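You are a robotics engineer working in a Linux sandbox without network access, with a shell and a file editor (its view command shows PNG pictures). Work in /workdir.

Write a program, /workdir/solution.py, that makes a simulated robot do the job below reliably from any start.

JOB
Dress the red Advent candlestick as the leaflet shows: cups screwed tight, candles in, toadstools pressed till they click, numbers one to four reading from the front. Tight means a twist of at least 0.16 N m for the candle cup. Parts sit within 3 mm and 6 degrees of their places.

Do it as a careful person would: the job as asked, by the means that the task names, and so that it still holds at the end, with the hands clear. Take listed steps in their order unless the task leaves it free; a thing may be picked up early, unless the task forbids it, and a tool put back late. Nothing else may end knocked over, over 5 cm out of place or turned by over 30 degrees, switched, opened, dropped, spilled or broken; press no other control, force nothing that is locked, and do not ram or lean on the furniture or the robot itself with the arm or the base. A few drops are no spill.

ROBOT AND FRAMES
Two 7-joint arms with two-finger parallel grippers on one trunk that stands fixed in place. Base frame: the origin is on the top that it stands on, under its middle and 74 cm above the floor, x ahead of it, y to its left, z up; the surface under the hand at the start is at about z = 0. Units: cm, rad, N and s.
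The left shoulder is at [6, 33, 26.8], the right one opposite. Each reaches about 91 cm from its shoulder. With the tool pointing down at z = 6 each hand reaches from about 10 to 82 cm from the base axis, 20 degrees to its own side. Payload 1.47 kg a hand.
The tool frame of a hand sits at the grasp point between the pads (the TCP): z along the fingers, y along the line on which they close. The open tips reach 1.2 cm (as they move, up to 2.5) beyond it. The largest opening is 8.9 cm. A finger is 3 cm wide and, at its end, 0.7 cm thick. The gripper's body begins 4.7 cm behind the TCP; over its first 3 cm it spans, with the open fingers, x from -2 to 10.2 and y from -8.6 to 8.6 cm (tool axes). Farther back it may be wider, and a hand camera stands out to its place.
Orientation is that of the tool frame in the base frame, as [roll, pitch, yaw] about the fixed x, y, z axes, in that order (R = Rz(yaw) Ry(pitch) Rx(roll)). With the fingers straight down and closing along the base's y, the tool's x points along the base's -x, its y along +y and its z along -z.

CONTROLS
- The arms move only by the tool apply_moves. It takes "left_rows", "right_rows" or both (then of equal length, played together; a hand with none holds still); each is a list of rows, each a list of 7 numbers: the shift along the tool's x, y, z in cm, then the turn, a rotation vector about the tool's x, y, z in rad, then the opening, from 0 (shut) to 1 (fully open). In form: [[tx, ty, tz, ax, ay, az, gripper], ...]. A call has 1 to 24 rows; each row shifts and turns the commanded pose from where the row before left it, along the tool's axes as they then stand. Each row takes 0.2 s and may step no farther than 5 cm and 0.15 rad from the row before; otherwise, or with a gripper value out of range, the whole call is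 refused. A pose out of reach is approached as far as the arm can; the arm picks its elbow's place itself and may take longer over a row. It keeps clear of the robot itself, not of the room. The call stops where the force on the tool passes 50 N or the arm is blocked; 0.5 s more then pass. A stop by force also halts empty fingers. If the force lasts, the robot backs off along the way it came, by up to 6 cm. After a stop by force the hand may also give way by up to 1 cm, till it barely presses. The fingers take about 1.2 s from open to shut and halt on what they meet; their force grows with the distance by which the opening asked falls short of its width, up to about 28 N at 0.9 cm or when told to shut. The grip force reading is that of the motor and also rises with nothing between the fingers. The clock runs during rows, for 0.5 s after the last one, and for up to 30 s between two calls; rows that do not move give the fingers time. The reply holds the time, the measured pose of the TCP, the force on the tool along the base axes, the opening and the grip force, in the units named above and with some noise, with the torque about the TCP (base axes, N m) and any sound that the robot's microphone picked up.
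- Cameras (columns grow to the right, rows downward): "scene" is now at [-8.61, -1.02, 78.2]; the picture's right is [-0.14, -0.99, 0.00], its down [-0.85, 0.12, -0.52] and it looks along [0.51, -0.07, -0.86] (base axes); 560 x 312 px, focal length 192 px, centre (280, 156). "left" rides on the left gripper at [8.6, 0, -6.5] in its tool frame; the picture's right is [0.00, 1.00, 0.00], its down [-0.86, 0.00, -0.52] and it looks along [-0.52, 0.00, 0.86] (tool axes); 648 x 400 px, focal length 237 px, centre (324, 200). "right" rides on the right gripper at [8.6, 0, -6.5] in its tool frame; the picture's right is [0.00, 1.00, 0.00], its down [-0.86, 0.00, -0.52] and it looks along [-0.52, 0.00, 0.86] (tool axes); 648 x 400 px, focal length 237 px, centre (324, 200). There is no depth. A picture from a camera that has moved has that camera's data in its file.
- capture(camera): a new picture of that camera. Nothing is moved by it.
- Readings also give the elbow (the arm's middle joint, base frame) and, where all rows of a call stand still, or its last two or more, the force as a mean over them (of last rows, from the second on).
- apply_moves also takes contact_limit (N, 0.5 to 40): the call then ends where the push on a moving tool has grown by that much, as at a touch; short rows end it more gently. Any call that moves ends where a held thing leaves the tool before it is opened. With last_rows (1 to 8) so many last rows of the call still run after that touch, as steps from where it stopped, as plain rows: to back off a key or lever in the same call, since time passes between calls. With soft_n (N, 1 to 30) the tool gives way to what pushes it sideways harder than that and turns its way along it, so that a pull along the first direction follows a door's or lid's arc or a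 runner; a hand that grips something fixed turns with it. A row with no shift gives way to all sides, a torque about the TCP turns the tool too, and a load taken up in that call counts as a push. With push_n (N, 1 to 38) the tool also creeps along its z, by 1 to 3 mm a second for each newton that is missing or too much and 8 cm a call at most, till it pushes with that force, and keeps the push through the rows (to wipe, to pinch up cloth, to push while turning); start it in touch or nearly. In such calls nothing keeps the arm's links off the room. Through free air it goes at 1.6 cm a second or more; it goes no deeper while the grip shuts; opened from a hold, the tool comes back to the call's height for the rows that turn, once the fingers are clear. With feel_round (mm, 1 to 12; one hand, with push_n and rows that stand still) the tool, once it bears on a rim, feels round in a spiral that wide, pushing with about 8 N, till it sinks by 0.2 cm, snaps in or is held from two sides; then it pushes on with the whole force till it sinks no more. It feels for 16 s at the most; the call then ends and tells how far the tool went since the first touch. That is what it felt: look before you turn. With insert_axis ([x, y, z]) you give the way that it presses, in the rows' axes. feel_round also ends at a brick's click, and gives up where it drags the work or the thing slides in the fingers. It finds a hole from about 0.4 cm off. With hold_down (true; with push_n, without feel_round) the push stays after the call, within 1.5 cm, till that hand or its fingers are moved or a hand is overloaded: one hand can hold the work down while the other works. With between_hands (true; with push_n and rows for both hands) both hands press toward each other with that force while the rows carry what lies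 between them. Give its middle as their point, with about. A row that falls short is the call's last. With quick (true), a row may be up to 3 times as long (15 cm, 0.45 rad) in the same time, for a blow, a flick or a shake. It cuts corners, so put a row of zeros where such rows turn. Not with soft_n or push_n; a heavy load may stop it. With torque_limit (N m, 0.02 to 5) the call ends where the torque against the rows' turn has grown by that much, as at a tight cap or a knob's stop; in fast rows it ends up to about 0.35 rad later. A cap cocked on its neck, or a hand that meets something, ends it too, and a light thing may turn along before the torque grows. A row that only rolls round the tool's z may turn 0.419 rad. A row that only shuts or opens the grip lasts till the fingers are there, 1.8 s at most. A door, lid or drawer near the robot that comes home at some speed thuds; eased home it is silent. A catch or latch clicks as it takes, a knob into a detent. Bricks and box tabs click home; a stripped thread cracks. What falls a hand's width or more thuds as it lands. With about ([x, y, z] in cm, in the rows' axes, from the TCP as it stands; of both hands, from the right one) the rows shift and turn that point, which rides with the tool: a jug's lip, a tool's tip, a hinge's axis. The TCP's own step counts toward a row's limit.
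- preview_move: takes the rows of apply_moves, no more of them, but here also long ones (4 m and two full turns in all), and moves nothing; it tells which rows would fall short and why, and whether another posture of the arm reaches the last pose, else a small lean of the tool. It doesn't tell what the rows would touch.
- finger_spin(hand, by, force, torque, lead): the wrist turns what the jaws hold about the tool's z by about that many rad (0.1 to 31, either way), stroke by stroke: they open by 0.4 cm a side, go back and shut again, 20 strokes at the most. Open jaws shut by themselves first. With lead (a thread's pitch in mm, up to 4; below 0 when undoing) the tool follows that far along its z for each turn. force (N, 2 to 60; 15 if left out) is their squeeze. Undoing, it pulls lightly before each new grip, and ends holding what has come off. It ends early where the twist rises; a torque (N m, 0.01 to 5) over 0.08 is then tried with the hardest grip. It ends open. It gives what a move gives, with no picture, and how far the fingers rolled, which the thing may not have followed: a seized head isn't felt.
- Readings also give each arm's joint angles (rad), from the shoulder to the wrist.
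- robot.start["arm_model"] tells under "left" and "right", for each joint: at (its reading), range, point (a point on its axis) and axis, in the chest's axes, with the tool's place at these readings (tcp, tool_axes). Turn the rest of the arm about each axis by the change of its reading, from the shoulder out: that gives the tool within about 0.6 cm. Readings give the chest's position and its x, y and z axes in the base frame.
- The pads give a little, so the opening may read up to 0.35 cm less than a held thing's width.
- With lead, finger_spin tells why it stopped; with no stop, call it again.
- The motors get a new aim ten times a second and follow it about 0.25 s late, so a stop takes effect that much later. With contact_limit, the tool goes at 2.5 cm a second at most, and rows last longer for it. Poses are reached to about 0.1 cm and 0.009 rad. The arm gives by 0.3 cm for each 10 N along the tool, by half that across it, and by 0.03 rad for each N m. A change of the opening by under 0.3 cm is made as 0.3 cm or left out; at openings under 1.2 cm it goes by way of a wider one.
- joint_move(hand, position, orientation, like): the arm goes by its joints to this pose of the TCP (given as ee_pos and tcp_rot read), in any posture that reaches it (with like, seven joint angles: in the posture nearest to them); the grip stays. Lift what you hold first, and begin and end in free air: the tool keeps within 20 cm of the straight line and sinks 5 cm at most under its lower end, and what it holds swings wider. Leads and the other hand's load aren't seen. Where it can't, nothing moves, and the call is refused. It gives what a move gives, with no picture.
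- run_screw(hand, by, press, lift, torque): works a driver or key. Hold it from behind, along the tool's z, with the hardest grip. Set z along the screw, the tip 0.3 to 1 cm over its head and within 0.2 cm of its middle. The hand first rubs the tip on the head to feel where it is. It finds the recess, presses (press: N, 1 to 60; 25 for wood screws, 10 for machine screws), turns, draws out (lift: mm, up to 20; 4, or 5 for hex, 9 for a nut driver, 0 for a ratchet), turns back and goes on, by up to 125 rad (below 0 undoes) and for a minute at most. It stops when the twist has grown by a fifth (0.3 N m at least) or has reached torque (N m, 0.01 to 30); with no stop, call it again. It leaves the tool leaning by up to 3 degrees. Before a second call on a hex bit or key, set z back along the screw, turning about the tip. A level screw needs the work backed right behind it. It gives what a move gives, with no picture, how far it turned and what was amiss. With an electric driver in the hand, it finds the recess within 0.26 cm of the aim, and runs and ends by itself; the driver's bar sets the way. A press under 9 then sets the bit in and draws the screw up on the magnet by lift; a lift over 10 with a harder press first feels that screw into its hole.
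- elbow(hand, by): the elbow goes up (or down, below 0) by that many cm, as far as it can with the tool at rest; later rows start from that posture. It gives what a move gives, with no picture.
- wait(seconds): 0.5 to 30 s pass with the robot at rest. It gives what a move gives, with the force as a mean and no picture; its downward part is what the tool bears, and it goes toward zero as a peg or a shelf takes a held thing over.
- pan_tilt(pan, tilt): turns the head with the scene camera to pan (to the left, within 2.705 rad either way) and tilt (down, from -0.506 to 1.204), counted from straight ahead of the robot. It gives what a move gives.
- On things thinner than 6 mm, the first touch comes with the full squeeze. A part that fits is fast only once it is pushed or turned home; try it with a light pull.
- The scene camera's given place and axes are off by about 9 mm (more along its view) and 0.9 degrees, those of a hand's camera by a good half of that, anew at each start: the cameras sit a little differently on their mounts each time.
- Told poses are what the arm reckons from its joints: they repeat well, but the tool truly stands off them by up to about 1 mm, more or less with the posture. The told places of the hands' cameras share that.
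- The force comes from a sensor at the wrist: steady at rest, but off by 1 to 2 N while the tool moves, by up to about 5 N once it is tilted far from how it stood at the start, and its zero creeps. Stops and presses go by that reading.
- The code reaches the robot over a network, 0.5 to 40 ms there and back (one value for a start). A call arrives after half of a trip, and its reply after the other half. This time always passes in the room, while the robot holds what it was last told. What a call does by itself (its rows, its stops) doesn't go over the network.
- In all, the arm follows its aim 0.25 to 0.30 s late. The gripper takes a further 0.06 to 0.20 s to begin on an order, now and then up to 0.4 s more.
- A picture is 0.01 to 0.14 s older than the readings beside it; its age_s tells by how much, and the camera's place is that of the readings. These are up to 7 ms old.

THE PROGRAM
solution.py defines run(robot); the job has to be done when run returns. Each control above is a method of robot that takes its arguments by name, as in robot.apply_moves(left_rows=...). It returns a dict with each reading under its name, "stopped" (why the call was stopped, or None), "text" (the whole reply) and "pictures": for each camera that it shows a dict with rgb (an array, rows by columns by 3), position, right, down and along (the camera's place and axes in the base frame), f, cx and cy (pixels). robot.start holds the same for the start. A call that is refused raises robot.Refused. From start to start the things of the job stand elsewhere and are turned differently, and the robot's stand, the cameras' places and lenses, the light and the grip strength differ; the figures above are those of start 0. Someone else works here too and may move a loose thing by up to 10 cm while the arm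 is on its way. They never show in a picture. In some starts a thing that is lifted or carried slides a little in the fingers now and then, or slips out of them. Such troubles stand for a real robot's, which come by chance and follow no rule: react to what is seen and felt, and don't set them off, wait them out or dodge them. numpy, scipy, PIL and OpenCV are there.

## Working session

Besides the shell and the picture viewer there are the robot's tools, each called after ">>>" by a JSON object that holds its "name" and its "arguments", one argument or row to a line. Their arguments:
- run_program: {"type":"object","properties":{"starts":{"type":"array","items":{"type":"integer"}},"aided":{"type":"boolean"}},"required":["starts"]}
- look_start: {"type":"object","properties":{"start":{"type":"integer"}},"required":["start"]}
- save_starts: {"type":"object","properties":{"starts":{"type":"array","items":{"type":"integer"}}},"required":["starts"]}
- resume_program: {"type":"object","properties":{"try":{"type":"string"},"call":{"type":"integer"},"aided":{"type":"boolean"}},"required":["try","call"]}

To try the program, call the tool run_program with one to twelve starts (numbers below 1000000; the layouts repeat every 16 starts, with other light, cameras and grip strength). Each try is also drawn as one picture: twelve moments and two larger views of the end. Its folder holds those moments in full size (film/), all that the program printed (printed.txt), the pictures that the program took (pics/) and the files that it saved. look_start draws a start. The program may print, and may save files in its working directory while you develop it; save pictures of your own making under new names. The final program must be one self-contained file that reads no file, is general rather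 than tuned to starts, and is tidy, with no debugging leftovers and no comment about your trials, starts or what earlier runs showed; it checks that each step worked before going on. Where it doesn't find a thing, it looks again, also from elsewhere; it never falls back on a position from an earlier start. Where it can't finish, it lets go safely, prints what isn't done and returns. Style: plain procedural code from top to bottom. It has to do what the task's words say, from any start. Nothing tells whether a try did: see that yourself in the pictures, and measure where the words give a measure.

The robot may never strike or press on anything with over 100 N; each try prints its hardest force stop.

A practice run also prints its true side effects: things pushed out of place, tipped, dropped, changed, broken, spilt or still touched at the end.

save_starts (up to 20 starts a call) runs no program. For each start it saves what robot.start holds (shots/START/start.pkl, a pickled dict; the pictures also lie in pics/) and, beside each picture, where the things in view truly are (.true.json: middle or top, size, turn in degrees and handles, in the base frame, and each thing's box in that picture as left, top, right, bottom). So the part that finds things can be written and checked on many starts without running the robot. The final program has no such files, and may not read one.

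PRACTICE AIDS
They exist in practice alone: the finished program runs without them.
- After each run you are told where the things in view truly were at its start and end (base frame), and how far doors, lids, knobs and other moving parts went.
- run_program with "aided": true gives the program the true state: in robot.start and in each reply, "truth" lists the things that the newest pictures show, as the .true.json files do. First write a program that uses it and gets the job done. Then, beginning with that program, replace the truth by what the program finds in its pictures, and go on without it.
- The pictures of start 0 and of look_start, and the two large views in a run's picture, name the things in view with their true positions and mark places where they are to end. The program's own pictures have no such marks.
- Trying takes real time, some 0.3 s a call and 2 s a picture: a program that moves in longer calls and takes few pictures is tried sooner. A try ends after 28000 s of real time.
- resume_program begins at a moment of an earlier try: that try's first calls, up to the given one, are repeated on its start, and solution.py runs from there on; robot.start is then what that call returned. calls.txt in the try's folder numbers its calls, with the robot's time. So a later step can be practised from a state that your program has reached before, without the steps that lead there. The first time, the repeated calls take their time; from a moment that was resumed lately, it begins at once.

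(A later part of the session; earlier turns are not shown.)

```bash
cd /workdir && sed -n 1,420p solution.py
```

```text
"""Dresses the Advent candlestick in the leaflet's order: cups, toadstools, numbers, candles.

Lengths are in cm, poses are 4 x 4 matrices in the base frame. A part's frame has its origin
in the middle of its lower end and z up its axis. The trough's frame lies in the middle of
its top, with x to the right and y to the back, as seen from its front.
Things are found by matching their outlines to the edges in the pictures.
"""
import cv2
import numpy as np
from scipy.ndimage import gaussian_filter1d
from scipy.optimize import linear_sum_assignment
from scipy.spatial.transform import Rotation

SIDE = {"left": 1, "right": -1}
SHOULDER = np.array([6, 33])
FULL_OPENING = 8.88
ELBOW_OUT = [1.4, -0.6, -0.9, 2.3, -0.6, 1.3, 0.0]
UP = np.array([0.0, 0.0, 1.0])
FINGERS_DOWN = np.diag([-1.0, 1.0, -1.0, 1.0])

BOARD_TOP, BOARD_HALF = 0.94, np.array([17, 43])
TROUGH_HEIGHT, TROUGH_HALF = 3.16, np.array([17, 5])
BLOCK_HEIGHT = 1.2
STUDS = [(x, 2.0) for x in (-12.6, -4.2, 4.2, 12.6)]
HOLES = [(x, -1.2) for x in (-8.4, 0.0, 8.4)]
SLOTS = [(x, -3.0) for x in (-12.6, -4.2, 4.2, 12.6)]
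NUMBERS = ("number one", "number two", "number three", "number four")
JOBS = [*(("cup", s) for s in STUDS), *(("toadstool", h) for h in HOLES), *zip(NUMBERS, SLOTS),
        *(("candle", s) for s in STUDS)]
SEATED, TIGHT = 0.06, 0.24
HARDEST_PRESS = 39
NO_ROOM = -15

# A part stands "foot" above the board, hidden up to "holder", or lies at one of its "tilts" about x and y. The fingers
# take it where it is "width" wide, their tips "tips" above its lower end; when it lies, at "waist", "girth" wide.
# Above the trough's top, its lower end meets the socket at "mouth", is let go at "rest" and ends at "home".
SIGN = dict(length=6.1, foot=0.2, holder=1.45, width=0.6, tips=2.4, waist=1.65, girth=3.0,
            mouth=0.0, rest=-1.2, home=-1.2,
            tilts=[(a, 0) for a in range(-90, 91, 18)] + [(0, b) for a in (42, 76, 93, 105, 121) for b in (a, -a)])
PARTS = {
    "cup": dict(length=3.74, foot=0.0, holder=0.0, width=3.05, tips=1.85, waist=1.47, girth=4.0,
                mouth=1.1, rest=0.38, home=0.0, tilts=((102, 0), (60, 0))),
    "toadstool": dict(length=5.05, foot=0.2, holder=1.38, width=2.95, tips=1.8, waist=3.6, girth=2.95,
                      mouth=0.0, rest=-1.2, home=-1.2, tilts=((92, 0), (73, 0), (122, 0), (157, 0))),
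    "candle": dict(length=11.93, foot=0.0, holder=1.7, width=2.2, tips=7.6, waist=7.0, girth=2.2,
                   mouth=3.74, rest=1.58, home=1.58, tilts=((90, 0), (26, 0))),
    **{number: SIGN for number in NUMBERS},
}

# Bounds on the logarithms of red over green and of green over blue, with the board taken for grey,
# and the share of a part that has to lie within them; half of that will do if it is upside down.
COLOURS = {"cup": ((-0.1, 0.6), (0.8, 9), 0.3), "toadstool": ((0.9, -9), (9, 9), 0.55),
           "candle": ((-0.3, -0.3), (0.3, 0.7), 0.4)}

state = {}


# ---------------------------------------------------------------- poses

def frame(place=(0, 0, 0), turn=(0, 0, 0)):
    """The pose with this place and this rotation vector."""
    pose = np.eye(4)
    pose[:3, :3] = Rotation.from_rotvec(np.array(turn, float)).as_matrix()
    pose[:3, 3] = place
    return pose


def inverse(pose):
    return np.linalg.inv(pose)


def carry(pose, points):
    return np.asarray(points, float) @ pose[:3, :3].T + pose[:3, 3]


def shifted(pose, by):
    pose = pose.copy()
    pose[:3, 3] += by
    return pose


def raised(pose, by):
    return shifted(pose, by * UP)


def turn_of(pose):
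    return Rotation.from_matrix(pose[:3, :3]).as_rotvec()


def bearing(v):
    return np.arctan2(v[1], v[0])


def unit(v):
    return v / (np.linalg.norm(v, axis=-1, keepdims=True) + 1e-12)


def tilt_of(pose):
    return np.arccos(np.clip(pose[2, 2], -1, 1))


def upright(pose):
    return pose[2, 2] > 0.975


def upside_down(pose):
    return pose[2, 2] < -0.4


def on_its_head(pose):
    return pose[2, 2] < -0.975


def heading_of(pose):
    """The way that a fallen part points."""
    return bearing(pose[:3, 1 if on_its_head(pose) else 2])


def tool_pose(place, heading, lean=0.0, roll=0.0):
    """Fingers down, the camera looking along heading; lean swings the fingers away from the camera."""
    pose = frame(place)
    pose[:3, :3] = Rotation.from_euler("ZXY", [heading, roll, -lean]).as_matrix()
    return pose @ FINGERS_DOWN


def tool_angles(pose):
    heading, roll, lean = Rotation.from_matrix((pose @ FINGERS_DOWN)[:3, :3]).as_euler("ZXY")
    return np.array([heading, -lean, roll])


def lattice(xs, ys, zs):
    return np.stack(np.meshgrid(xs, ys, zs), -1).reshape(-1, 3).astype(float)


def grid(reach, step):
    ticks = np.arange(-reach, reach + 0.001, step)
    return lattice(ticks, ticks, [0])


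# ---------------------------------------------------------------- what the things look like

def circle(x, y, radius, count=16):
    angles = np.arange(count) * 2 * np.pi / count
    return np.column_stack([x + radius * np.cos(angles), y + radius * np.sin(angles)])


def rectangle(x, y, half_x, half_y):
    return np.array([x, y]) + np.array([[-1, -1], [1, -1], [1, 1], [-1, 1]]) * [half_x, half_y]


def along_sides(polygon, step):
    """Evenly spread points on a closed polygon, with the direction of its side at each."""
    points, directions = [], []
    for a, b in zip(polygon, np.roll(polygon, -1, axis=0)):
        count = max(1, round(np.linalg.norm(b - a) / step))
        points += [a + (b - a) * (k + 0.5) / count for k in range(count)]
        directions += [unit(b - a)] * count
    return np.array(points), np.array(directions)


def corners(polygon):
    sides = unit(np.roll(polygon, -1, axis=0) - polygon)
    return polygon[(sides * np.roll(sides, 1, axis=0)).sum(1) < 0.85]


def on_stencil(points):
    return np.asarray(points) * 40 + [120, 20]


def stencil(polygon):
    return cv2.fillPoly(np.zeros((540, 240), np.uint8), [np.int32(np.round(on_stencil(polygon)))], 1)


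def solid_shape(section, **pieces):
    """Joins the pieces of a shape. Its bulk is a thinned cloud of all its points, to keep clear of."""
    shape = {name: np.concatenate(points) for name, points in pieces.items()}
    bulk = np.concatenate(pieces["edges"] + pieces.get("skin", []))
    bulk = bulk[np.unique(np.round(bulk / 0.7), axis=0, return_index=True)[1]]
    return {**shape, "section": cv2.erode(section, np.ones((3, 3))), "bulk": bulk}


def turned_shape(profile):
    """A round part, from its radii and heights counted anticlockwise."""
    profile = np.array(profile, float)
    edges, tangents, skin, normals = [], [], [], []
    for radius, height in corners(profile):
        if radius > 0.2:
            ring = circle(0, 0, 1, int(radius * 21))
            edges.append(np.insert(radius * ring, 2, height, axis=1))
            tangents.append(np.insert(ring[:, ::-1] * [-1, 1], 2, 0, axis=1))
    ring = circle(0, 0, 1, 48)
    for (radius, height), (outward, upward) in zip(*along_sides(profile, 0.22)):
        if radius > 0.2 and upward > 0.05:
            skin.append(np.insert(radius * ring, 2, height, axis=1))
            normals.append(np.insert(upward * ring, 2, -outward, axis=1))
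    return solid_shape(stencil(profile), edges=edges, tangents=tangents, skin=skin, normals=normals)


def slab_shape(section, half):
    """A thing cut from a slab that is twice half thick, from its section in x and z."""
    edges, tangents = [], []
    for border in cv2.findContours(section, cv2.RETR_LIST, cv2.CHAIN_APPROX_NONE)[0]:
        polygon = (cv2.approxPolyDP(border, 1.5, True)[:, 0] - on_stencil([0, 0])) / 40
        points, directions = along_sides(polygon, 0.35)
        for face in (-half, half):
            edges.append(np.insert(points, 1, face, axis=1))
            tangents.append(np.insert(directions, 1, 0, axis=1))
        for across in np.arange(0.13 - half, half, 0.34):
            edges.append(np.insert(corners(polygon), 1, across, axis=1))
            tangents.append(np.tile([0, 1, 0], (len(corners(polygon)), 1)))
    return {**solid_shape(section, edges=edges, tangents=tangents), "half": half}


def sign_shape(stroke):
    """A sign, from the middle line of its numeral."""
    section = stencil(rectangle(0, 0.6, 0.8, 0.6)) | stencil(rectangle(0, 1.55, 1.5, 0.35))
    shape = slab_shape(cv2.polylines(section, [np.int32(np.round(on_stencil(stroke)))], False, 1, 26), 0.3)
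    return {**shape, "core": np.insert([*stroke, (-0.5, 0.4), (0.5, 0.4), (-1.2, 1.55), (1.2, 1.55)], 1, 0, axis=1)}


def flat_shape(borders):
    points, directions = (np.concatenate(a) for a in zip(*[along_sides(b, 0.5) for b in borders]))
    return {"edges": np.insert(points, 2, 0, axis=1), "tangents": np.insert(directions, 2, 0, axis=1)}


MOSS = [rectangle(0, 0, 16.3, 4.3), *(circle(x, y, 1.2)[::-1] for x, y in STUDS),
        *(circle(x, y, 0.8, 14)[::-1] for x, y in HOLES), *(rectangle(x, y, 1.6, 0.62)[::-1] for x, y in SLOTS)]
DOME = [(1.5 * np.cos(a), 3.75 + 1.3 * np.sin(a)) for a in np.linspace(0, np.pi / 2, 10)]
SHAPES = {
    "board": flat_shape([rectangle(0, 0, *BOARD_HALF)]),
    "trough": {**flat_shape(MOSS), "bulk": np.r_[lattice(np.linspace(-17, 17, 25), np.linspace(-5, 5, 8), [0]),
                                                 np.insert(STUDS, 2, 1.1, axis=1)]},
    "cup": turned_shape([(0, 0), (1.2, 0), (1.2, 1.4), (2.0, 1.4), (2.0, 1.54), (1.53, 1.54), (1.53, 3.74),
                         (1.23, 3.74), (1.15, 1.58), (0, 1.58)]),
    "candle": {**turned_shape([(0, 0), (1.1, 0), (1.1, 10.75), (0.37, 11.93), (0, 11.93)]),
               "core": lattice([-0.5, 0.5], [0], range(3, 11))},
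    "toadstool": turned_shape([(0, 0), (0.29, 0), (0.29, 1.2), (0.78, 1.2), (0.55, 3.3), (1.48, 3.3), *DOME]),
    "ring": turned_shape([(0.35, 0), (1.1, 0), (1.1, 1.38), (0.35, 1.38)]),
    "collar": turned_shape([(1.2, 0), (1.8, 0), (1.8, 1.7), (1.2, 1.7)]),
    "block": slab_shape(stencil(rectangle(0, BLOCK_HEIGHT / 2, 2.05, BLOCK_HEIGHT / 2)), 1.2),
    "number one": sign_shape([(-0.68, 4.85), (0.15, 5.78), (0.15, 2.0)]),
    "number two": sign_shape([(-0.85, 5.1), (-0.56, 5.6), (0.08, 5.77), (0.68, 5.5), (0.95, 4.92), (0.65, 4.1),
                              (-0.8, 2.35), (0.9, 2.35)]),
    "number three": sign_shape([(-0.9, 5.45), (-0.15, 5.8), (0.6, 5.45), (0.82, 4.9), (0.0, 4.05), (0.84, 3.5),
                                (0.87, 2.65), (0.2, 2.3), (-0.9, 2.33)]),
    "number four": sign_shape([(1.2, 3.15), (-1.13, 3.15), (0.5, 5.75), (0.5, 2.0)]),
}
HOLDERS = {"toadstool": "ring", "candle": "collar"}


def bulk(kind, pose):
    return carry(pose, SHAPES[kind]["bulk"])


def surface(kind):
    return np.concatenate([SHAPES[kind][name] for name in ("edges", "skin") if name in SHAPES[kind]])


def middle(kind, pose):
    return carry(pose, SHAPES[kind]["edges"].mean(0))


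def fingertip(opening):
    """How far the tips stand beyond the TCP."""
    return np.sqrt(5.5 ** 2 - (opening / 2 - 0.9) ** 2) - 3.0


def hand_boxes(opening):
    """The hand as boxes in the tool frame, each as its lower and upper corner: four of the body, then the fingers."""
    tip, gap = fingertip(opening), opening / 2
    boxes = [[[-2.2, -5.2, -8], [2.2, 5.2, -4.7]], [[-3.8, -5.2, -15], [3.8, 5.2, -8]],
             [[-5, -5, -27], [5, 5, -15]], [[3.8, -1.7, -10], [10.2, 1.7, -4.7]]]
    for near, far, top, end in ((0, 0.7, -1, 0), (0, 1.3, -4, -1), (0, 2.2, -5.2, -4), (0.5, 4.3, -8, -5.2)):
        for a, b in ((gap + near, gap + far), (-gap - far, -gap - near)):
            boxes.append([[-1.5, a, tip + top], [1.5, b, tip + end]])
    return np.array(boxes)


def box_corners(boxes):
    return boxes[:, lattice([0, 1], [0, 1], [0, 1]).astype(int), [0, 1, 2]]


# ---------------------------------------------------------------- pictures

def view_of(picture, name):
    """A picture with its field of edges: their doubled direction, at a length that stays below 1."""
    rgb = picture["rgb"].astype(np.float32)
    told = np.eye(4)
    told[:3] = np.column_stack([picture[key] for key in ("right", "down", "along", "position")])
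    light = np.log(cv2.GaussianBlur(rgb, (0, 0), 0.7) + 14)
    slope = (cv2.Sobel(light, -1, 1, 0) + 1j * cv2.Sobel(light, -1, 0, 1)) / 8
    doubled = (slope ** 2).sum(2)
    doubled /= abs(doubled) + 0.045 ** 2
    return {"camera": name, "told": told, "f": picture["f"], "centre": np.array([picture["cx"], picture["cy"]]) - 0.5,
            "rgb": rgb, "field": np.dstack([doubled.real, doubled.imag]).astype(np.float32),
            "open": np.ones(rgb.shape[:2], np.float32), "blurred": {}}


def without(view, clouds):
    """The view with the patches left out that these clouds of points cover."""
    free = np.ones_like(view["open"])
    for points in clouds:
        cv2.fillConvexPoly(free, cv2.convexHull(np.int32(project(view, points).clip(-3000, 3000))), 0)
    free = cv2.erode(free, np.ones((5, 5)))
    return {**view, "open": view["open"] * free, "field": view["field"] * free[..., None], "blurred": {}}


def camera(view):
    return view["told"] @ state["mount"][view["camera"]]


def project(view, points):
    local = carry(inverse(camera(view)), points)
    return view["f"] * local[..., :2] / np.maximum(local[..., 2:], 0.5) + view["centre"]


def sample(image, pixels):
    if not pixels.size:
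        return np.zeros(pixels.shape[:2] + image.shape[2:], image.dtype)
    return cv2.remap(image, pixels.astype(np.float32), None, cv2.INTER_LINEAR)


# ---------------------------------------------------------------- matching outlines

def over(name, half, points):
    return (abs(carry(inverse(state[name]), points)[..., :2]) < half).all(-1)


def ground(points):
    """The height of the table, the board or the trough under these points."""
    moss = points[..., 2] - carry(inverse(state["trough"]), points)[..., 2]
    return np.where(over("trough", TROUGH_HALF, points), moss, BOARD_TOP * over("board", BOARD_HALF, points))


def hidden_below(kind, pose):
    """The height up to which a standing part is hidden by its holder or by the trough."""
    if kind not in PARTS or not upright(pose):
        return -np.inf
    return max(BOARD_TOP + PARTS[kind]["holder"], ground(pose[:3, 3])) - 0.05


def outline(kind, pose, view):
    """The points of a thing that show as edges, and the direction across the edge at each."""
    shape, eye = SHAPES[kind], carry(inverse(pose), camera(view)[:3, 3])
    points = shape["edges"]
    across = unit(np.cross(eye - points, shape["tangents"]))
    if "skin" in shape:
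        grazing = abs((unit(eye - shape["skin"]) * shape["normals"]).sum(1)) < 0.066
        points, across = np.r_[points, shape["skin"][grazing]], np.r_[across, shape["normals"][grazing]]
    shown = carry(pose, points)[:, 2] > hidden_below(kind, pose)
    if "section" in shape:
        x, y, z = (points[:, None] + unit(eye - points)[:, None] * np.geomspace(0.12, 6, 30)[:, None]).T
        x, y = (np.hypot(x, y), 0) if "skin" in shape else (x, y)
        solid = sample(shape["section"], on_stencil(np.dstack([x, z]))) & (abs(y) < shape.get("half", 1) - 0.02)
        shown &= ~solid.any(0)
    return carry(pose, points[shown]), across[shown] @ pose[:3, :3].T


def agreement(kind, pose, views, shifts, blur, least_seen=None):
    """For each shift of the pose, the share of the outline that lies along edges in the pictures."""
    total, seen = np.zeros(len(shifts)), np.zeros(len(shifts))
    for view in views:
        points, across = outline(kind, shifted(pose, shifts.mean(0)), view)
        if not len(points):
            continue
        if blur not in view["blurred"]:
            view["blurred"][blur] = np.dstack([cv2.GaussianBlur(view["field"], (0, 0), blur), view["open"]])
        pick = slice(None, None, 1 + int(len(points) * blur / 120))
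        found = sample(view["blurred"][blur], project(view, points[pick] + (shifts - shifts.mean(0))[:, None]))
        x, y = unit(across[pick] @ camera(view)[:3, :2]).T
        total += (found[..., 0] * (x * x - y * y) + found[..., 1] * 2 * x * y).mean(1)
        seen += found[..., 2].mean(1)
    return total / np.maximum(seen, (least_seen or (0.35 if kind == "trough" else 0.55)) * len(views))


def match(kind, pose, views, least_seen=None):
    return agreement(kind, pose, views, np.zeros((1, 3)), 0.5, least_seen)[0]


def best_shift(kind, poses, views, shifts, blur=1.5):
    scores = np.array([agreement(kind, pose, views, shifts, blur) for pose in poses])
    which, where = np.unravel_index(scores.argmax(), scores.shape)
    return shifted(poses[which], shifts[where])


def gaps(kind, pose, view, reach):
    """Outline points that have an edge within reach pixels: place, pixels per cm of shift, and gap in pixels."""
    points, across = outline(kind, pose, view)
    eye = camera(view)
    flat = across @ eye[:3, :2]
    steps = np.arange(-reach - 1.5, reach + 1.51, 0.25)
    pixels = project(view, points)[:, None] + steps[:, None] * unit(flat)[:, None]
    colours = sample(view["rgb"], pixels)
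    change = gaussian_filter1d(colours, 2.5, axis=1, order=1) * 4 / (colours.mean((1, 2), keepdims=True) + 12)
    change = change[..., 1] - change[..., 0] if kind == "trough" else np.linalg.norm(change, axis=2)
    before, here, after = change[:, 5:-7], change[:, 6:-6], change[:, 7:-5]
    peaks = np.where((here >= before) & (here > after), here, 0) / (1 + (steps[6:-6] / reach) ** 2)
    rows, best = np.arange(len(points)), peaks.argmax(1)
    a, b, c = before[rows, best], here[rows, best], after[rows, best]
    gap = steps[6:-6][best] + 0.125 * (a - c) / np.minimum(a - 2 * b + c, -1e-6)
    good = (peaks[rows, best] > 0.035) & (sample(view["open"], pixels).min(1) > 0.99)
    scale = view["f"] / np.maximum((points - eye[:3, 3]) @ eye[:3, 2], 0.5) / np.linalg.norm(flat, axis=1)
    return points[good], (across * scale[:, None])[good], gap[good]


def slopes(points, across, pivot):
    """How the gaps change with a shift and a turn about the pivot, in the pivot's axes."""
    return np.column_stack([across @ pivot[:3, :3], np.cross(points - pivot[:3, 3], across) @ pivot[:3, :3]])


def solve(slope, gap, reach, drift, spread):
    """A robust least squares step; drift is the way gone so far and spread what is likely of it."""
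    step, firmness = np.zeros(len(spread)), 1 / np.maximum(spread, 1e-5) ** 2
    for _ in range(4):
        weighted = slope.T / (1 + ((gap - slope @ step) / max(0.45, reach / 4)) ** 2)
        step = np.linalg.solve(weighted @ slope + np.diag(firmness), weighted @ gap - firmness * drift)
    return step


def refine(kind, pose, views, spread, reaches=(3, 2, 1.5, 1.5), pivot=None):
```

```bash
cd /workdir && sed -n 420,900p solution.py
```

```text
def refine(kind, pose, views, spread, reaches=(3, 2, 1.5, 1.5), pivot=None):
    """Fits the pose to the pictures; spread tells how far it may shift along and turn about the pivot's axes."""
    drift = np.zeros(6)
    pivot = frame(middle(kind, pose)) if pivot is None else pivot
    for reach in reaches:
        points, across, gap = (np.concatenate(a) for a in zip(*[gaps(kind, pose, v, reach) for v in views]))
        step = solve(slopes(points, across, pivot), gap, reach, drift, np.array(spread))
        pose, drift = pivot @ frame(step[:3], step[3:]) @ inverse(pivot) @ pose, drift + step
    return pose


# ---------------------------------------------------------------- finding the trough and the board

def trough_in(view):
    poses = [frame([34, 0, BOARD_TOP + TROUGH_HEIGHT], a * UP) for a in np.radians(np.arange(0, 360, 3))]
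    return best_shift("trough", poses, [view], grid(24, 0.8))


def board_in(view, trough):
    poses = [frame([*trough[:2, 3], BOARD_TOP], a * UP) for a in np.radians(np.arange(-10, 10.1, 1))]
    return best_shift("board", poses, [view], grid(28, 0.7))


def trough_near(rough, view, reach, degrees, depths=(0,)):
    """The trough's pose in one picture: within reach of the rough one, turned by one of the degrees."""
    poses = [shifted(rough, depth * camera(view)[:3, 2]) @ frame(turn=angle * UP)
             for angle in np.radians(degrees) for depth in depths]
    pose = best_shift("trough", poses, [view], grid(reach, 0.3), 2.5)
    return refine("trough", pose, [view], [2, 2, 2, 0.1, 0.1, 0.1], (8, 6, 4, 3, 2, 1.5))


def height_over_board(trough):
    """How far the trough's bottom, where it is over the board, would hang above it."""
    bottom = carry(inverse(state["board"]) @ trough, lattice(np.linspace(-17, 17, 35), range(-5, 6), [-TROUGH_HEIGHT]))
    over = (abs(bottom[:, :2]) < BOARD_HALF).all(1)
    return bottom[over, 2].min() if over.any() else bottom[:, 2].min() + BOARD_TOP


def calibrate(hand, views, rough):
    """Finds the trough, and how the hand's camera sits on its mount, in pictures taken from several sides."""
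    either_way = [a + half for a in range(-4, 5, 2) for half in (0, 180)]
    fits = [(trough_near(rough, view, 4.5, either_way, np.arange(-3, 3.1)), view) for view in views]
    pose = max(fits, key=lambda fit: match("trough", fit[0], [fit[1]]))[0]
    marks = []
    for fit, view in fits:
        if match("trough", fit, [view]) > 0.6 and fit[:3, 0] @ pose[:3, 0] > 0:
            points, across, gap = gaps("trough", fit, view, 2)
            ray = unit(points + across * (gap / (across ** 2).sum(1))[:, None] - camera(view)[:3, 3])
            plane = unit(across - ray * (across * ray).sum(1, keepdims=True))
            marks.append((view, carry(inverse(fit), points), plane @ camera(view)[:3, :3]))
    if len(marks) < 3:
        return None
    drift, spread = np.zeros(12), np.array([5, 5, 0.002, 0.1, 0.1, 0.5, 1, 1, 1, 0.02, 0.02, 0.02])
    for reach in (30, 8, 2, 2, 2, 2):
        pose = raised(pose, -height_over_board(pose))
        rows, gap = [], []
        for view, local, plane in marks:
            eye, points = camera(view), carry(pose, local)
            across = plane @ eye[:3, :3].T * view["f"] / np.linalg.norm(points - eye[:3, 3], axis=1, keepdims=True)
            rows.append(np.column_stack([slopes(points, across, pose), -slopes(points, across, eye)]))
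            gap.append(((eye[:3, 3] - points) * across).sum(1))
        step = solve(np.concatenate(rows), np.concatenate(gap), reach, drift, spread)
        pose, drift = pose @ frame(step[:3], step[3:6]), drift + step
        state["mount"][hand] = state["mount"][hand] @ frame(step[6:9], step[9:])
    return pose


# ---------------------------------------------------------------- finding the parts

def attitudes(kind, lying):
    """Poses in which a thing can rest on level ground, with its middle over the origin."""
    headings = np.arange(0, 360 if lying else 180 if kind == "block" else 1, 10 if kind in NUMBERS else 15)
    standing = [(0, 0), (180, 0)] if kind in ("cup", "toadstool") else [(0, 0)]
    for tilt in PARTS[kind]["tilts"] if lying else standing:
        for heading in headings:
            pose = frame(turn=np.radians(heading) * UP) @ frame(turn=np.radians([*tilt, 0]))
            foot = PARTS[kind]["foot"] if kind in PARTS and not lying else 0
            yield shifted(pose, [*-middle(kind, pose)[:2], foot - bulk(kind, pose)[:, 2].min()])


def fitted(kind, pose, views, reach=0.8):
    """A thing near this pose, fitted to the pictures. Of two like outlines, one on its head is the less likely."""
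    turn = 0.3 if "half" in SHAPES[kind] else 0
    spread = [0.5, 0.5, 0.1, 0.01, 0.01, turn] if upright(pose) else [0.5, 0.5, 0.2, 0.2, 0.2, 0.3]
    pose = refine(kind, best_shift(kind, [pose], views, grid(reach, 0.2), 1.0), views, spread)
    likelihood = 0.91 if on_its_head(pose) else 1
    return {"kind": kind, "pose": pose, "match": likelihood * match(kind, pose, views), "views": views}


def colours_at(points, views):
    """The logarithms of the colours that the views show at these points."""
    found = [(view, project(view, points)[None]) for view in views]
    return np.log(6 + np.concatenate([sample(view["rgb"], at)[sample(view["open"], at) > 0.99] for view, at in found]))


def board_tints(views):
    """The logarithms of red over green and of green over blue that the views show on the board."""
    greys = colours_at(carry(state["board"], lattice(range(-15, 16, 2), range(-41, 42, 2), [0])), views)
    return -np.median(np.diff(greys), axis=0) if len(greys) else np.zeros(2)


def right_colour(part):
    if part["kind"] not in COLOURS:
        return True
    core = lattice([-0.6, 0, 0.6], [-0.6, 0, 0.6], PARTS[part["kind"]]["waist"] + np.array([0, 0.4, 0.8]))
    tints = -np.diff(colours_at(carry(part["pose"], core), part["views"])) - board_tints(part["views"])
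    low, high, share = COLOURS[part["kind"]]
    return ((tints > low) & (tints < high)).all(1).sum() > share * len(tints) / (1 + upside_down(part["pose"]))


def pale_patches(view, width):
    """Where the picture shows something of at most this width, lighter than its ground and neither red nor green."""
    light = np.log(cv2.GaussianBlur(view["rgb"], (0, 0), 0.8) + 6)
    lighter = cv2.morphologyEx(light, cv2.MORPH_TOPHAT, np.ones((width, width)))[..., 1:].max(2) > 0.3
    pale = lighter & (abs(light[..., 0] - light[..., 1] - board_tints([view])[0] - 0.13) < 0.26)
    return cv2.medianBlur(np.float32(pale), 3) * view["open"]


def paleness(kind, pose, views, shifts):
    """For each shift of the pose, the share of a fallen sign or candle that lies on pale patches. Others need none."""
    if "pale" not in views[0]:
        return np.ones(len(shifts))
    points = carry(pose, SHAPES[kind]["core"]) + shifts[:, None]
    pale, seen = (sum(sample(view[name], project(view, points)).mean(1) for view in views) for name in ("pale", "open"))
    return pale / np.maximum(seen, (0.85 if kind in NUMBERS else 0.6) * len(views))


def clash(one, other):
    """Whether two things would take the same room."""
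    a, b = (carry(part["pose"], np.outer(np.linspace(0.15, 0.85, 8), UP) * SHAPES[part["kind"]]["edges"][:, 2].max())
            for part in (one, other))
    signs_in_line = {one["kind"], other["kind"]} <= set(NUMBERS) and abs(one["pose"][:, 1] @ other["pose"][:, 1]) > 0.8
    return np.linalg.norm(a[:, None] - b, axis=2).min() < (2.5 if signs_in_line else 1.1)


def likely_spots(kind, views, centre):
    """Places on the ground round the centre that have edges near them in the pictures, or else the kind's colour."""
    spots = centre + grid(22, 0.4)
    spots = spots[carry(inverse(state["board"]), spots)[:, 0] < BOARD_HALF[0] - 1.5]
    spots = spots[np.minimum(spots[:, 0], np.linalg.norm(abs(spots[:, :2]) - SHOULDER, axis=1)) > 9]
    for part in state["loose"] + placed_parts():
        spots = spots[np.linalg.norm((spots - middle(part["kind"], part["pose"]))[:, :2], axis=1) > 1.5]
    spots[:, 2] = ground(spots)
    hints = []
    for view in views:
        if kind == "toadstool":
            red = np.float32(view["rgb"][..., 0] > 1.3 * view["rgb"][..., 1:].sum(2) + 10)
            busy = cv2.blur(red, (41, 41)) > 0.03
        elif kind in NUMBERS:
            busy = cv2.blur(view["pale"], (17, 17)) > 0.15
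        else:
            busy = cv2.blur(np.linalg.norm(view["field"], axis=2), (21, 21)) > 0.2
        hints.append(sample(np.float32(busy), project(view, spots + 2 * UP)[None])[0])
    return spots[np.mean(hints, axis=0) > 0.45]


def sightings(kind, lying, views, centre):
    """The likeliest poses of a kind of thing round the centre."""
    if lying and "core" in SHAPES[kind]:
        views = [{**view, "pale": pale_patches(view, 21 if kind in NUMBERS else 45)} for view in views]
    poses, spots, found = list(attitudes(kind, lying)), likely_spots(kind, views, centre), []
    tiles = np.unique(spots[:, :2] // (9 if len(poses) > 1 else 4), axis=0, return_inverse=True)[1].ravel()
    scores = np.array([paleness(kind, pose, views, spots) ** 2 for pose in poses])
    scores[scores < 0.4] = 0
    for row, pose in zip(scores, poses):
        for tile in np.unique(tiles[row > 0]):
            chosen = (tiles == tile) & (row > 0)
            row[chosen] *= agreement(kind, pose, views, spots[chosen], 1.5)
    while len(found) < (25 if kind in NUMBERS else 10) and scores.max(initial=0) > 0.1:
        which, where = np.unravel_index(scores.argmax(), scores.shape)
        found.append(fitted(kind, shifted(poses[which], spots[where]), views))
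        similar = [np.linalg.norm(turn_of(inverse(poses[which]) @ pose)) < 1 for pose in poses]
        scores[np.ix_(similar, np.linalg.norm(spots - spots[where], axis=1) < 2)] = 0
    return [thing for thing in found if paleness(kind, thing["pose"], views, np.zeros((1, 3))) > 0.75]


def best_of(kinds, lying, surveys):
    found = [thing for kind in set(kinds) for survey in surveys for thing in sightings(kind, lying, **survey)]
    return sorted(found, key=lambda thing: -thing["match"])


def find_holders(surveys):
    """Finds the blocks that the signs stand in and the empty rings of the toadstools."""
    for kind, count, least in (("block", 4, 0.4), ("ring", 3, 0.55)):
        for thing in best_of([kind], False, surveys):
            place = thing["pose"][:3, 3]
            free = over("board", BOARD_HALF, place) and not over("trough", TROUGH_HALF + 1, place)
            if count and free and thing["match"] > least and not any(clash(thing, other) for other in state["holders"]):
                state["holders"].append(thing)
                count -= 1


def missing():
    """The kinds of the parts that are neither in place nor known to lie about."""
    kinds = [job[0] for job in JOBS if job not in state["placed"]]
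    for part in state["loose"]:
        kinds.remove(part["kind"])
    return kinds


def admit(parts, least):
    """Takes sightings for true that match well enough; better than that where a close look has refuted one before."""
    for part in parts:
        doubt = 0.06 * sum(other["kind"] == part["kind"] and clash(part, other) for other in state["refuted"])
        if part["match"] > least + doubt and part["kind"] in missing() and right_colour(part):
            if not any(clash(part, other) for other in state["loose"] + placed_parts()):
                state["loose"].append(part)


def empty_blocks():
    return [block for block in state["holders"]
            if block["kind"] == "block" and not any(clash(block, part) for part in state["loose"])]


def signs_in_blocks(surveys):
    """The missing signs, shared out among the blocks so that they match best in all."""
    blocks, numbers, table = empty_blocks(), [number for number in NUMBERS if number in missing()], []
    for block in blocks:
        views = min(surveys, key=lambda survey: np.linalg.norm(survey["centre"] - block["pose"][:3, 3]))["views"]
        poses = [block["pose"] @ frame(PARTS[NUMBERS[0]]["foot"] * UP, half * UP) for half in (0, np.pi)]
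        table.append([max((fitted(number, pose, views, 0) for pose in poses), key=lambda sign: sign["match"])
                      for number in numbers])
    scores = np.reshape([[sign["match"] for sign in row] for row in table], (len(blocks), len(numbers)))
    return [table[row][column] for row, column in zip(*linear_sum_assignment(-scores))]


def stood_up(surveys):
    """The sign last put down, if it was left standing. In the shade its faces may be no paler than the board."""
    signs = [part for part in state["laid_down"][-1:] if part["kind"] in NUMBERS and upright(part["pose"])]
    return [fitted(sign["kind"], raised(sign["pose"], BOARD_TOP - sign["pose"][2, 3]), survey["views"], 1.2)
            for sign in signs for survey in surveys]


def find_parts(surveys, lenience=0.0):
    """Adds the missing parts that the surveys show to the loose ones. Any long edge is half a lying candle."""
    admit(signs_in_blocks(surveys), 0.27 - lenience)
    admit(stood_up(surveys), 0.32 - lenience)
    admit(best_of(set(missing()) - set(NUMBERS), False, surveys), 0.5 - lenience)
    admit(best_of(set(missing()) - {"candle"}, True, surveys), 0.34 - lenience)
    admit(best_of(set(missing()) & {"candle"}, True, surveys), 0.53 - lenience)


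# ---------------------------------------------------------------- moving the arms

def order(name, **arguments):
    reply = getattr(state["robot"], name)(**arguments)
    if "left_ee_pos" in reply:
        state["reading"] = reply
    if any(sound in reply["text"].partition("heard")[2] for sound in ("snap", "click")):
        state["clicked"] = True
    return reply


def reading(hand, name):
    return state["reading"][hand + "_" + name]


def tool(hand):
    pose = frame(reading(hand, "ee_pos"))
    pose[:3, :3] = Rotation.from_euler("xyz", reading(hand, "tcp_rot")).as_matrix()
    return pose


def azimuth(hand, pose):
    """Direction from the shoulder to the wrist."""
    return bearing(carry(pose, [0, 0, -20])[:2] - SHOULDER * [1, SIDE[hand]])


def wrist_angle(hand, pose):
    """About where the last joint stands with the tool in this pose and the elbow up."""
    return (SIDE[hand] * (tool_angles(pose)[0] - azimuth(hand, pose))) % (2 * np.pi) - np.pi


def unwound(hand, pose, joint):
    """The tool's angles, with the heading counted through as the last joint sees it."""
    angles = tool_angles(pose)
    expected = azimuth(hand, pose) + SIDE[hand] * (np.pi + joint)
    angles[0] += 2 * np.pi * np.round((expected - angles[0]) / (2 * np.pi))
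    return angles


def rows_through(start, poses, opening):
    rows = []
    for pose in poses:
        step = inverse(start) @ pose
        rows.append([*step[:3, 3].tolist(), *turn_of(step).tolist(), float(opening / FULL_OPENING)])
        start = pose
    return rows


def line(start, end, step=3.0):
    turn = turn_of(inverse(start) @ end)
    way = end[:3, 3] - start[:3, 3]
    count = int(max(1, np.ceil(np.linalg.norm(way) / step), np.ceil(np.linalg.norm(turn) / 0.12)))
    return [shifted(start, way * k / count) @ frame(turn=turn * k / count) for k in range(1, count + 1)]


def sweep(hand, start, end):
    """Poses from start to end that turn the way the wrist can go."""
    first = unwound(hand, start, reading(hand, "joint angles")[6])
    turn = unwound(hand, end, wrist_angle(hand, end)) - first
    way = end[:3, 3] - start[:3, 3]
    count = int(max(1, np.ceil(np.linalg.norm(way) / 4.4), np.ceil(np.linalg.norm(turn) / 0.125)))
    return [tool_pose(start[:3, 3] + way * k / count, *(first + turn * k / count)) for k in range(1, count + 1)]


def follow(hand, poses, opening=None, **options):
    """Leads the tool through the poses. Returns the reply of the last call made."""
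    if opening is not None:
        state["opening"][hand] = opening
    while poses:
        part = (line(state["aim"][hand], poses[0], 4.9)[:-1] + poses)
        part, poses = part[:24], part[24:]
        rows = rows_through(state["aim"][hand], part, state["opening"][hand])
        reply = order("apply_moves", **{hand + "_rows": rows}, **options)
        if reply["stopped"] or "push_n" in options or not arrived(hand, part[-1]):
            state["aim"][hand] = tool(hand)
        else:
            off = inverse(part[-1]) @ tool(hand)
            state["aim"][hand] = part[-1] @ frame(0.4 * off[:3, 3], 0.4 * turn_of(off))
        if reply["stopped"]:
            break
    return reply


def move(hand, pose, step=3.0, **options):
    return follow(hand, line(state["aim"][hand], pose, step), **options)


def rise(hand, by):
    return move(hand, raised(state["aim"][hand], by), 1.5)


def hold_still(hand, **options):
    return follow(hand, [state["aim"][hand]] * 3, **options)


def set_fingers(hand, opening):
    state["opening"][hand] = opening
    return order("apply_moves", **{hand + "_rows": [[0, 0, 0, 0, 0, 0, float(opening / FULL_OPENING)]]})


def arrived(hand, pose):
    miss = inverse(pose) @ tool(hand)
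    return np.linalg.norm(miss[:3, 3]) < 0.4 and np.linalg.norm(turn_of(miss)) < 0.04


def settle_at(hand, pose):
    """Corrects the tool's place until it stands over the pose to about half a millimetre."""
    for _ in range(4):
        reply = follow(hand, line(state["aim"][hand], pose) + [pose])
        if reply["stopped"] or np.linalg.norm((tool(hand) - pose)[:2, 3]) < 0.05 and arrived(hand, pose):
            break
    return arrived(hand, pose)


def holding(hand):
    return state["load"] is not None and reading(hand, "opening") > 0.5 * state["load"]["width"]


# ---------------------------------------------------------------- keeping clear

def socket_pose(socket, height, angle=0.0):
    return state["trough"] @ frame([*socket, height], angle * UP)


def placed_parts():
    return [{"kind": kind, "pose": socket_pose(socket, PARTS[kind]["home"])} for kind, socket in state["placed"]]


def obstacles(but=None):
    """Points on everything that stands on the board."""
    things = [{"kind": "trough", "pose": state["trough"]}, *state["holders"], *state["loose"], *placed_parts()]
    return np.concatenate([bulk(thing["kind"], thing["pose"]) for thing in things if thing is not but])


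def clearance(hand, pose, boxes, points):
    """How far boxes in the tool frame stay from the points and from the leaflet behind the board,
    and how far the forearm, as two balls from the wrist toward the elbow, stays from the points."""
    local = carry(inverse(pose), points)
    local = local[((local > boxes[:, 0].min(0) - 3) & (local < boxes[:, 1].max(0) + 3)).all(1), None]
    beside = np.maximum(boxes[:, 0] - local, local - boxes[:, 1]).max(2)
    x, _, z = carry(inverse(state["board"]) @ pose, box_corners(boxes).reshape(-1, 3)).T
    behind = (BOARD_HALF[0] + 3 + 0.25 * z - x)[z < 30]
    wrist = carry(pose, -24.7 * UP)
    forearm = [wrist, wrist + 10 * unit([20, 55 * SIDE[hand], 33] - wrist)]
    under = np.linalg.norm(points[:, None] - forearm, axis=2) - [11.3, 12.3]
    return min(room.min(initial=3) for room in (beside, behind, under))


def lowest(pose, boxes):
    return carry(pose, box_corners(boxes))[..., 2].min()


def loaded_hand(hand, opening=None):
    """The hand's boxes, with one more round what it holds and the way that this may slide."""
    boxes = hand_boxes(max(reading(hand, "opening"), opening or 0))
    if not holding(hand):
        return boxes
    points = bulk(state["load"]["kind"], state["load"]["pose"])
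    points = np.r_[points, points - 1.8 * state["load"]["pose"][:3, 2]]
    return np.r_[boxes, [[points.min(0), points.max(0)]]]


def route(hand, goal, opening=None):
    """Up, across and down to the goal, as low as lets the hand and its load pass over everything."""
    start, boxes, points = state["aim"][hand], loaded_hand(hand, opening), obstacles()
    for height in np.arange(min(start[2, 3], goal[2, 3], 40), 42, 1.5):
        over_start, over_goal = (raised(p, max(0, height - p[2, 3])) for p in (start, goal))
        across = sweep(hand, over_start, over_goal)
        if all(min(lowest(p, boxes) - BOARD_TOP, clearance(hand, p, boxes, points)) > 1.4
               for p in [over_start] + across):
            break
    up = line(start, over_start) + [over_start] if height > start[2, 3] + 0.01 else []
    down = [over_goal] + line(over_goal, goal) if height > goal[2, 3] + 0.01 else []
    return up + across + down


def reachable(hand, poses):
    poses = poses[::-1][::len(poses) // 24 + 1][::-1]
    rows = rows_through(state["aim"][hand], poses, state["opening"][hand])
    return "fall short" not in order("preview_move", **{hand + "_rows": rows})["text"]


def swing_to(hand, pose):
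    """Goes to the pose by the joints, ending with the elbow outward. Tells whether there is a way."""
    try:
        order("joint_move", hand=hand, position=pose[:3, 3].tolist(), like=ELBOW_OUT,
              orientation=Rotation.from_matrix(pose[:3, :3]).as_euler("xyz").tolist())
    except state["robot"].Refused:
        return False
    state["aim"][hand] = tool(hand)
    return True


def park(hand):
    """Takes the hand out to its side with the elbow outward, a posture that leaves room and reaches close in too.
    A wrist that has flipped over may get back only by way of a leaning tool."""
    heading = 0.85 * np.pi * SIDE[hand]
    rest, *leaning = (tool_pose([27, 50 * SIDE[hand], 55], heading, lean) @ frame(24 * UP) for lean in (0, 0.4, 0.8))
    if not reachable(hand, route(hand, rest)):
        x, _, z = state["aim"][hand][:3, 3]
        follow(hand, route(hand, shifted(state["aim"][hand], [max(0, 30 - x), 0, max(0, 30 - z)])))
    follow(hand, route(hand, rest))
    if not swing_to(hand, rest) and any(swing_to(hand, pose) for pose in leaning):
        swing_to(hand, rest)
    if arrived(hand, rest):
        state["parked"].add(hand)


def go(hand, goals, above=0.0, opening=None):
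    """Goes to stand above the first of the goals that is in reach. Returns that goal, or None."""
    for other in set(SIDE) - state["parked"]:
        if other != hand or reading(hand, "joint angles")[5] < 0 and not holding(hand):
            park(other)
    for last_try in (False, True):
        for goal in goals[:10]:
            poses = route(hand, raised(goal, above), opening)
            if reachable(hand, poses + [goal]):
                state["parked"].discard(hand)
                if follow(hand, poses, opening)["stopped"]:
                    return None
                if arrived(hand, poses[-1]):
                    return goal
        if last_try or not goals or hand in state["parked"]:
            return None
        park(hand)


def ease(hand, pose, opening, points):
    """How good a place this is for the hand: much room, the wrist well within its range. Below NO_ROOM it is none."""
    boxes = hand_boxes(opening)
    room = min(clearance(hand, pose, boxes, points), lowest(pose, boxes[:4]) - BOARD_TOP - 0.5, 1.2)
    fingers = carry(pose, box_corners(boxes[4:]))
    if over("board", BOARD_HALF - 0.2, fingers[fingers[..., 2] < BOARD_TOP - 0.4]).any():
        room = min(room, -0.1)
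    wrist = abs(wrist_angle(hand, pose))
    return room - 3 * (room < 0.12) - 4 * (room < 0) - 20 * (room < -0.3) - 0.1 * wrist - 3 * max(0, wrist - 2.3)


# ---------------------------------------------------------------- looking
```

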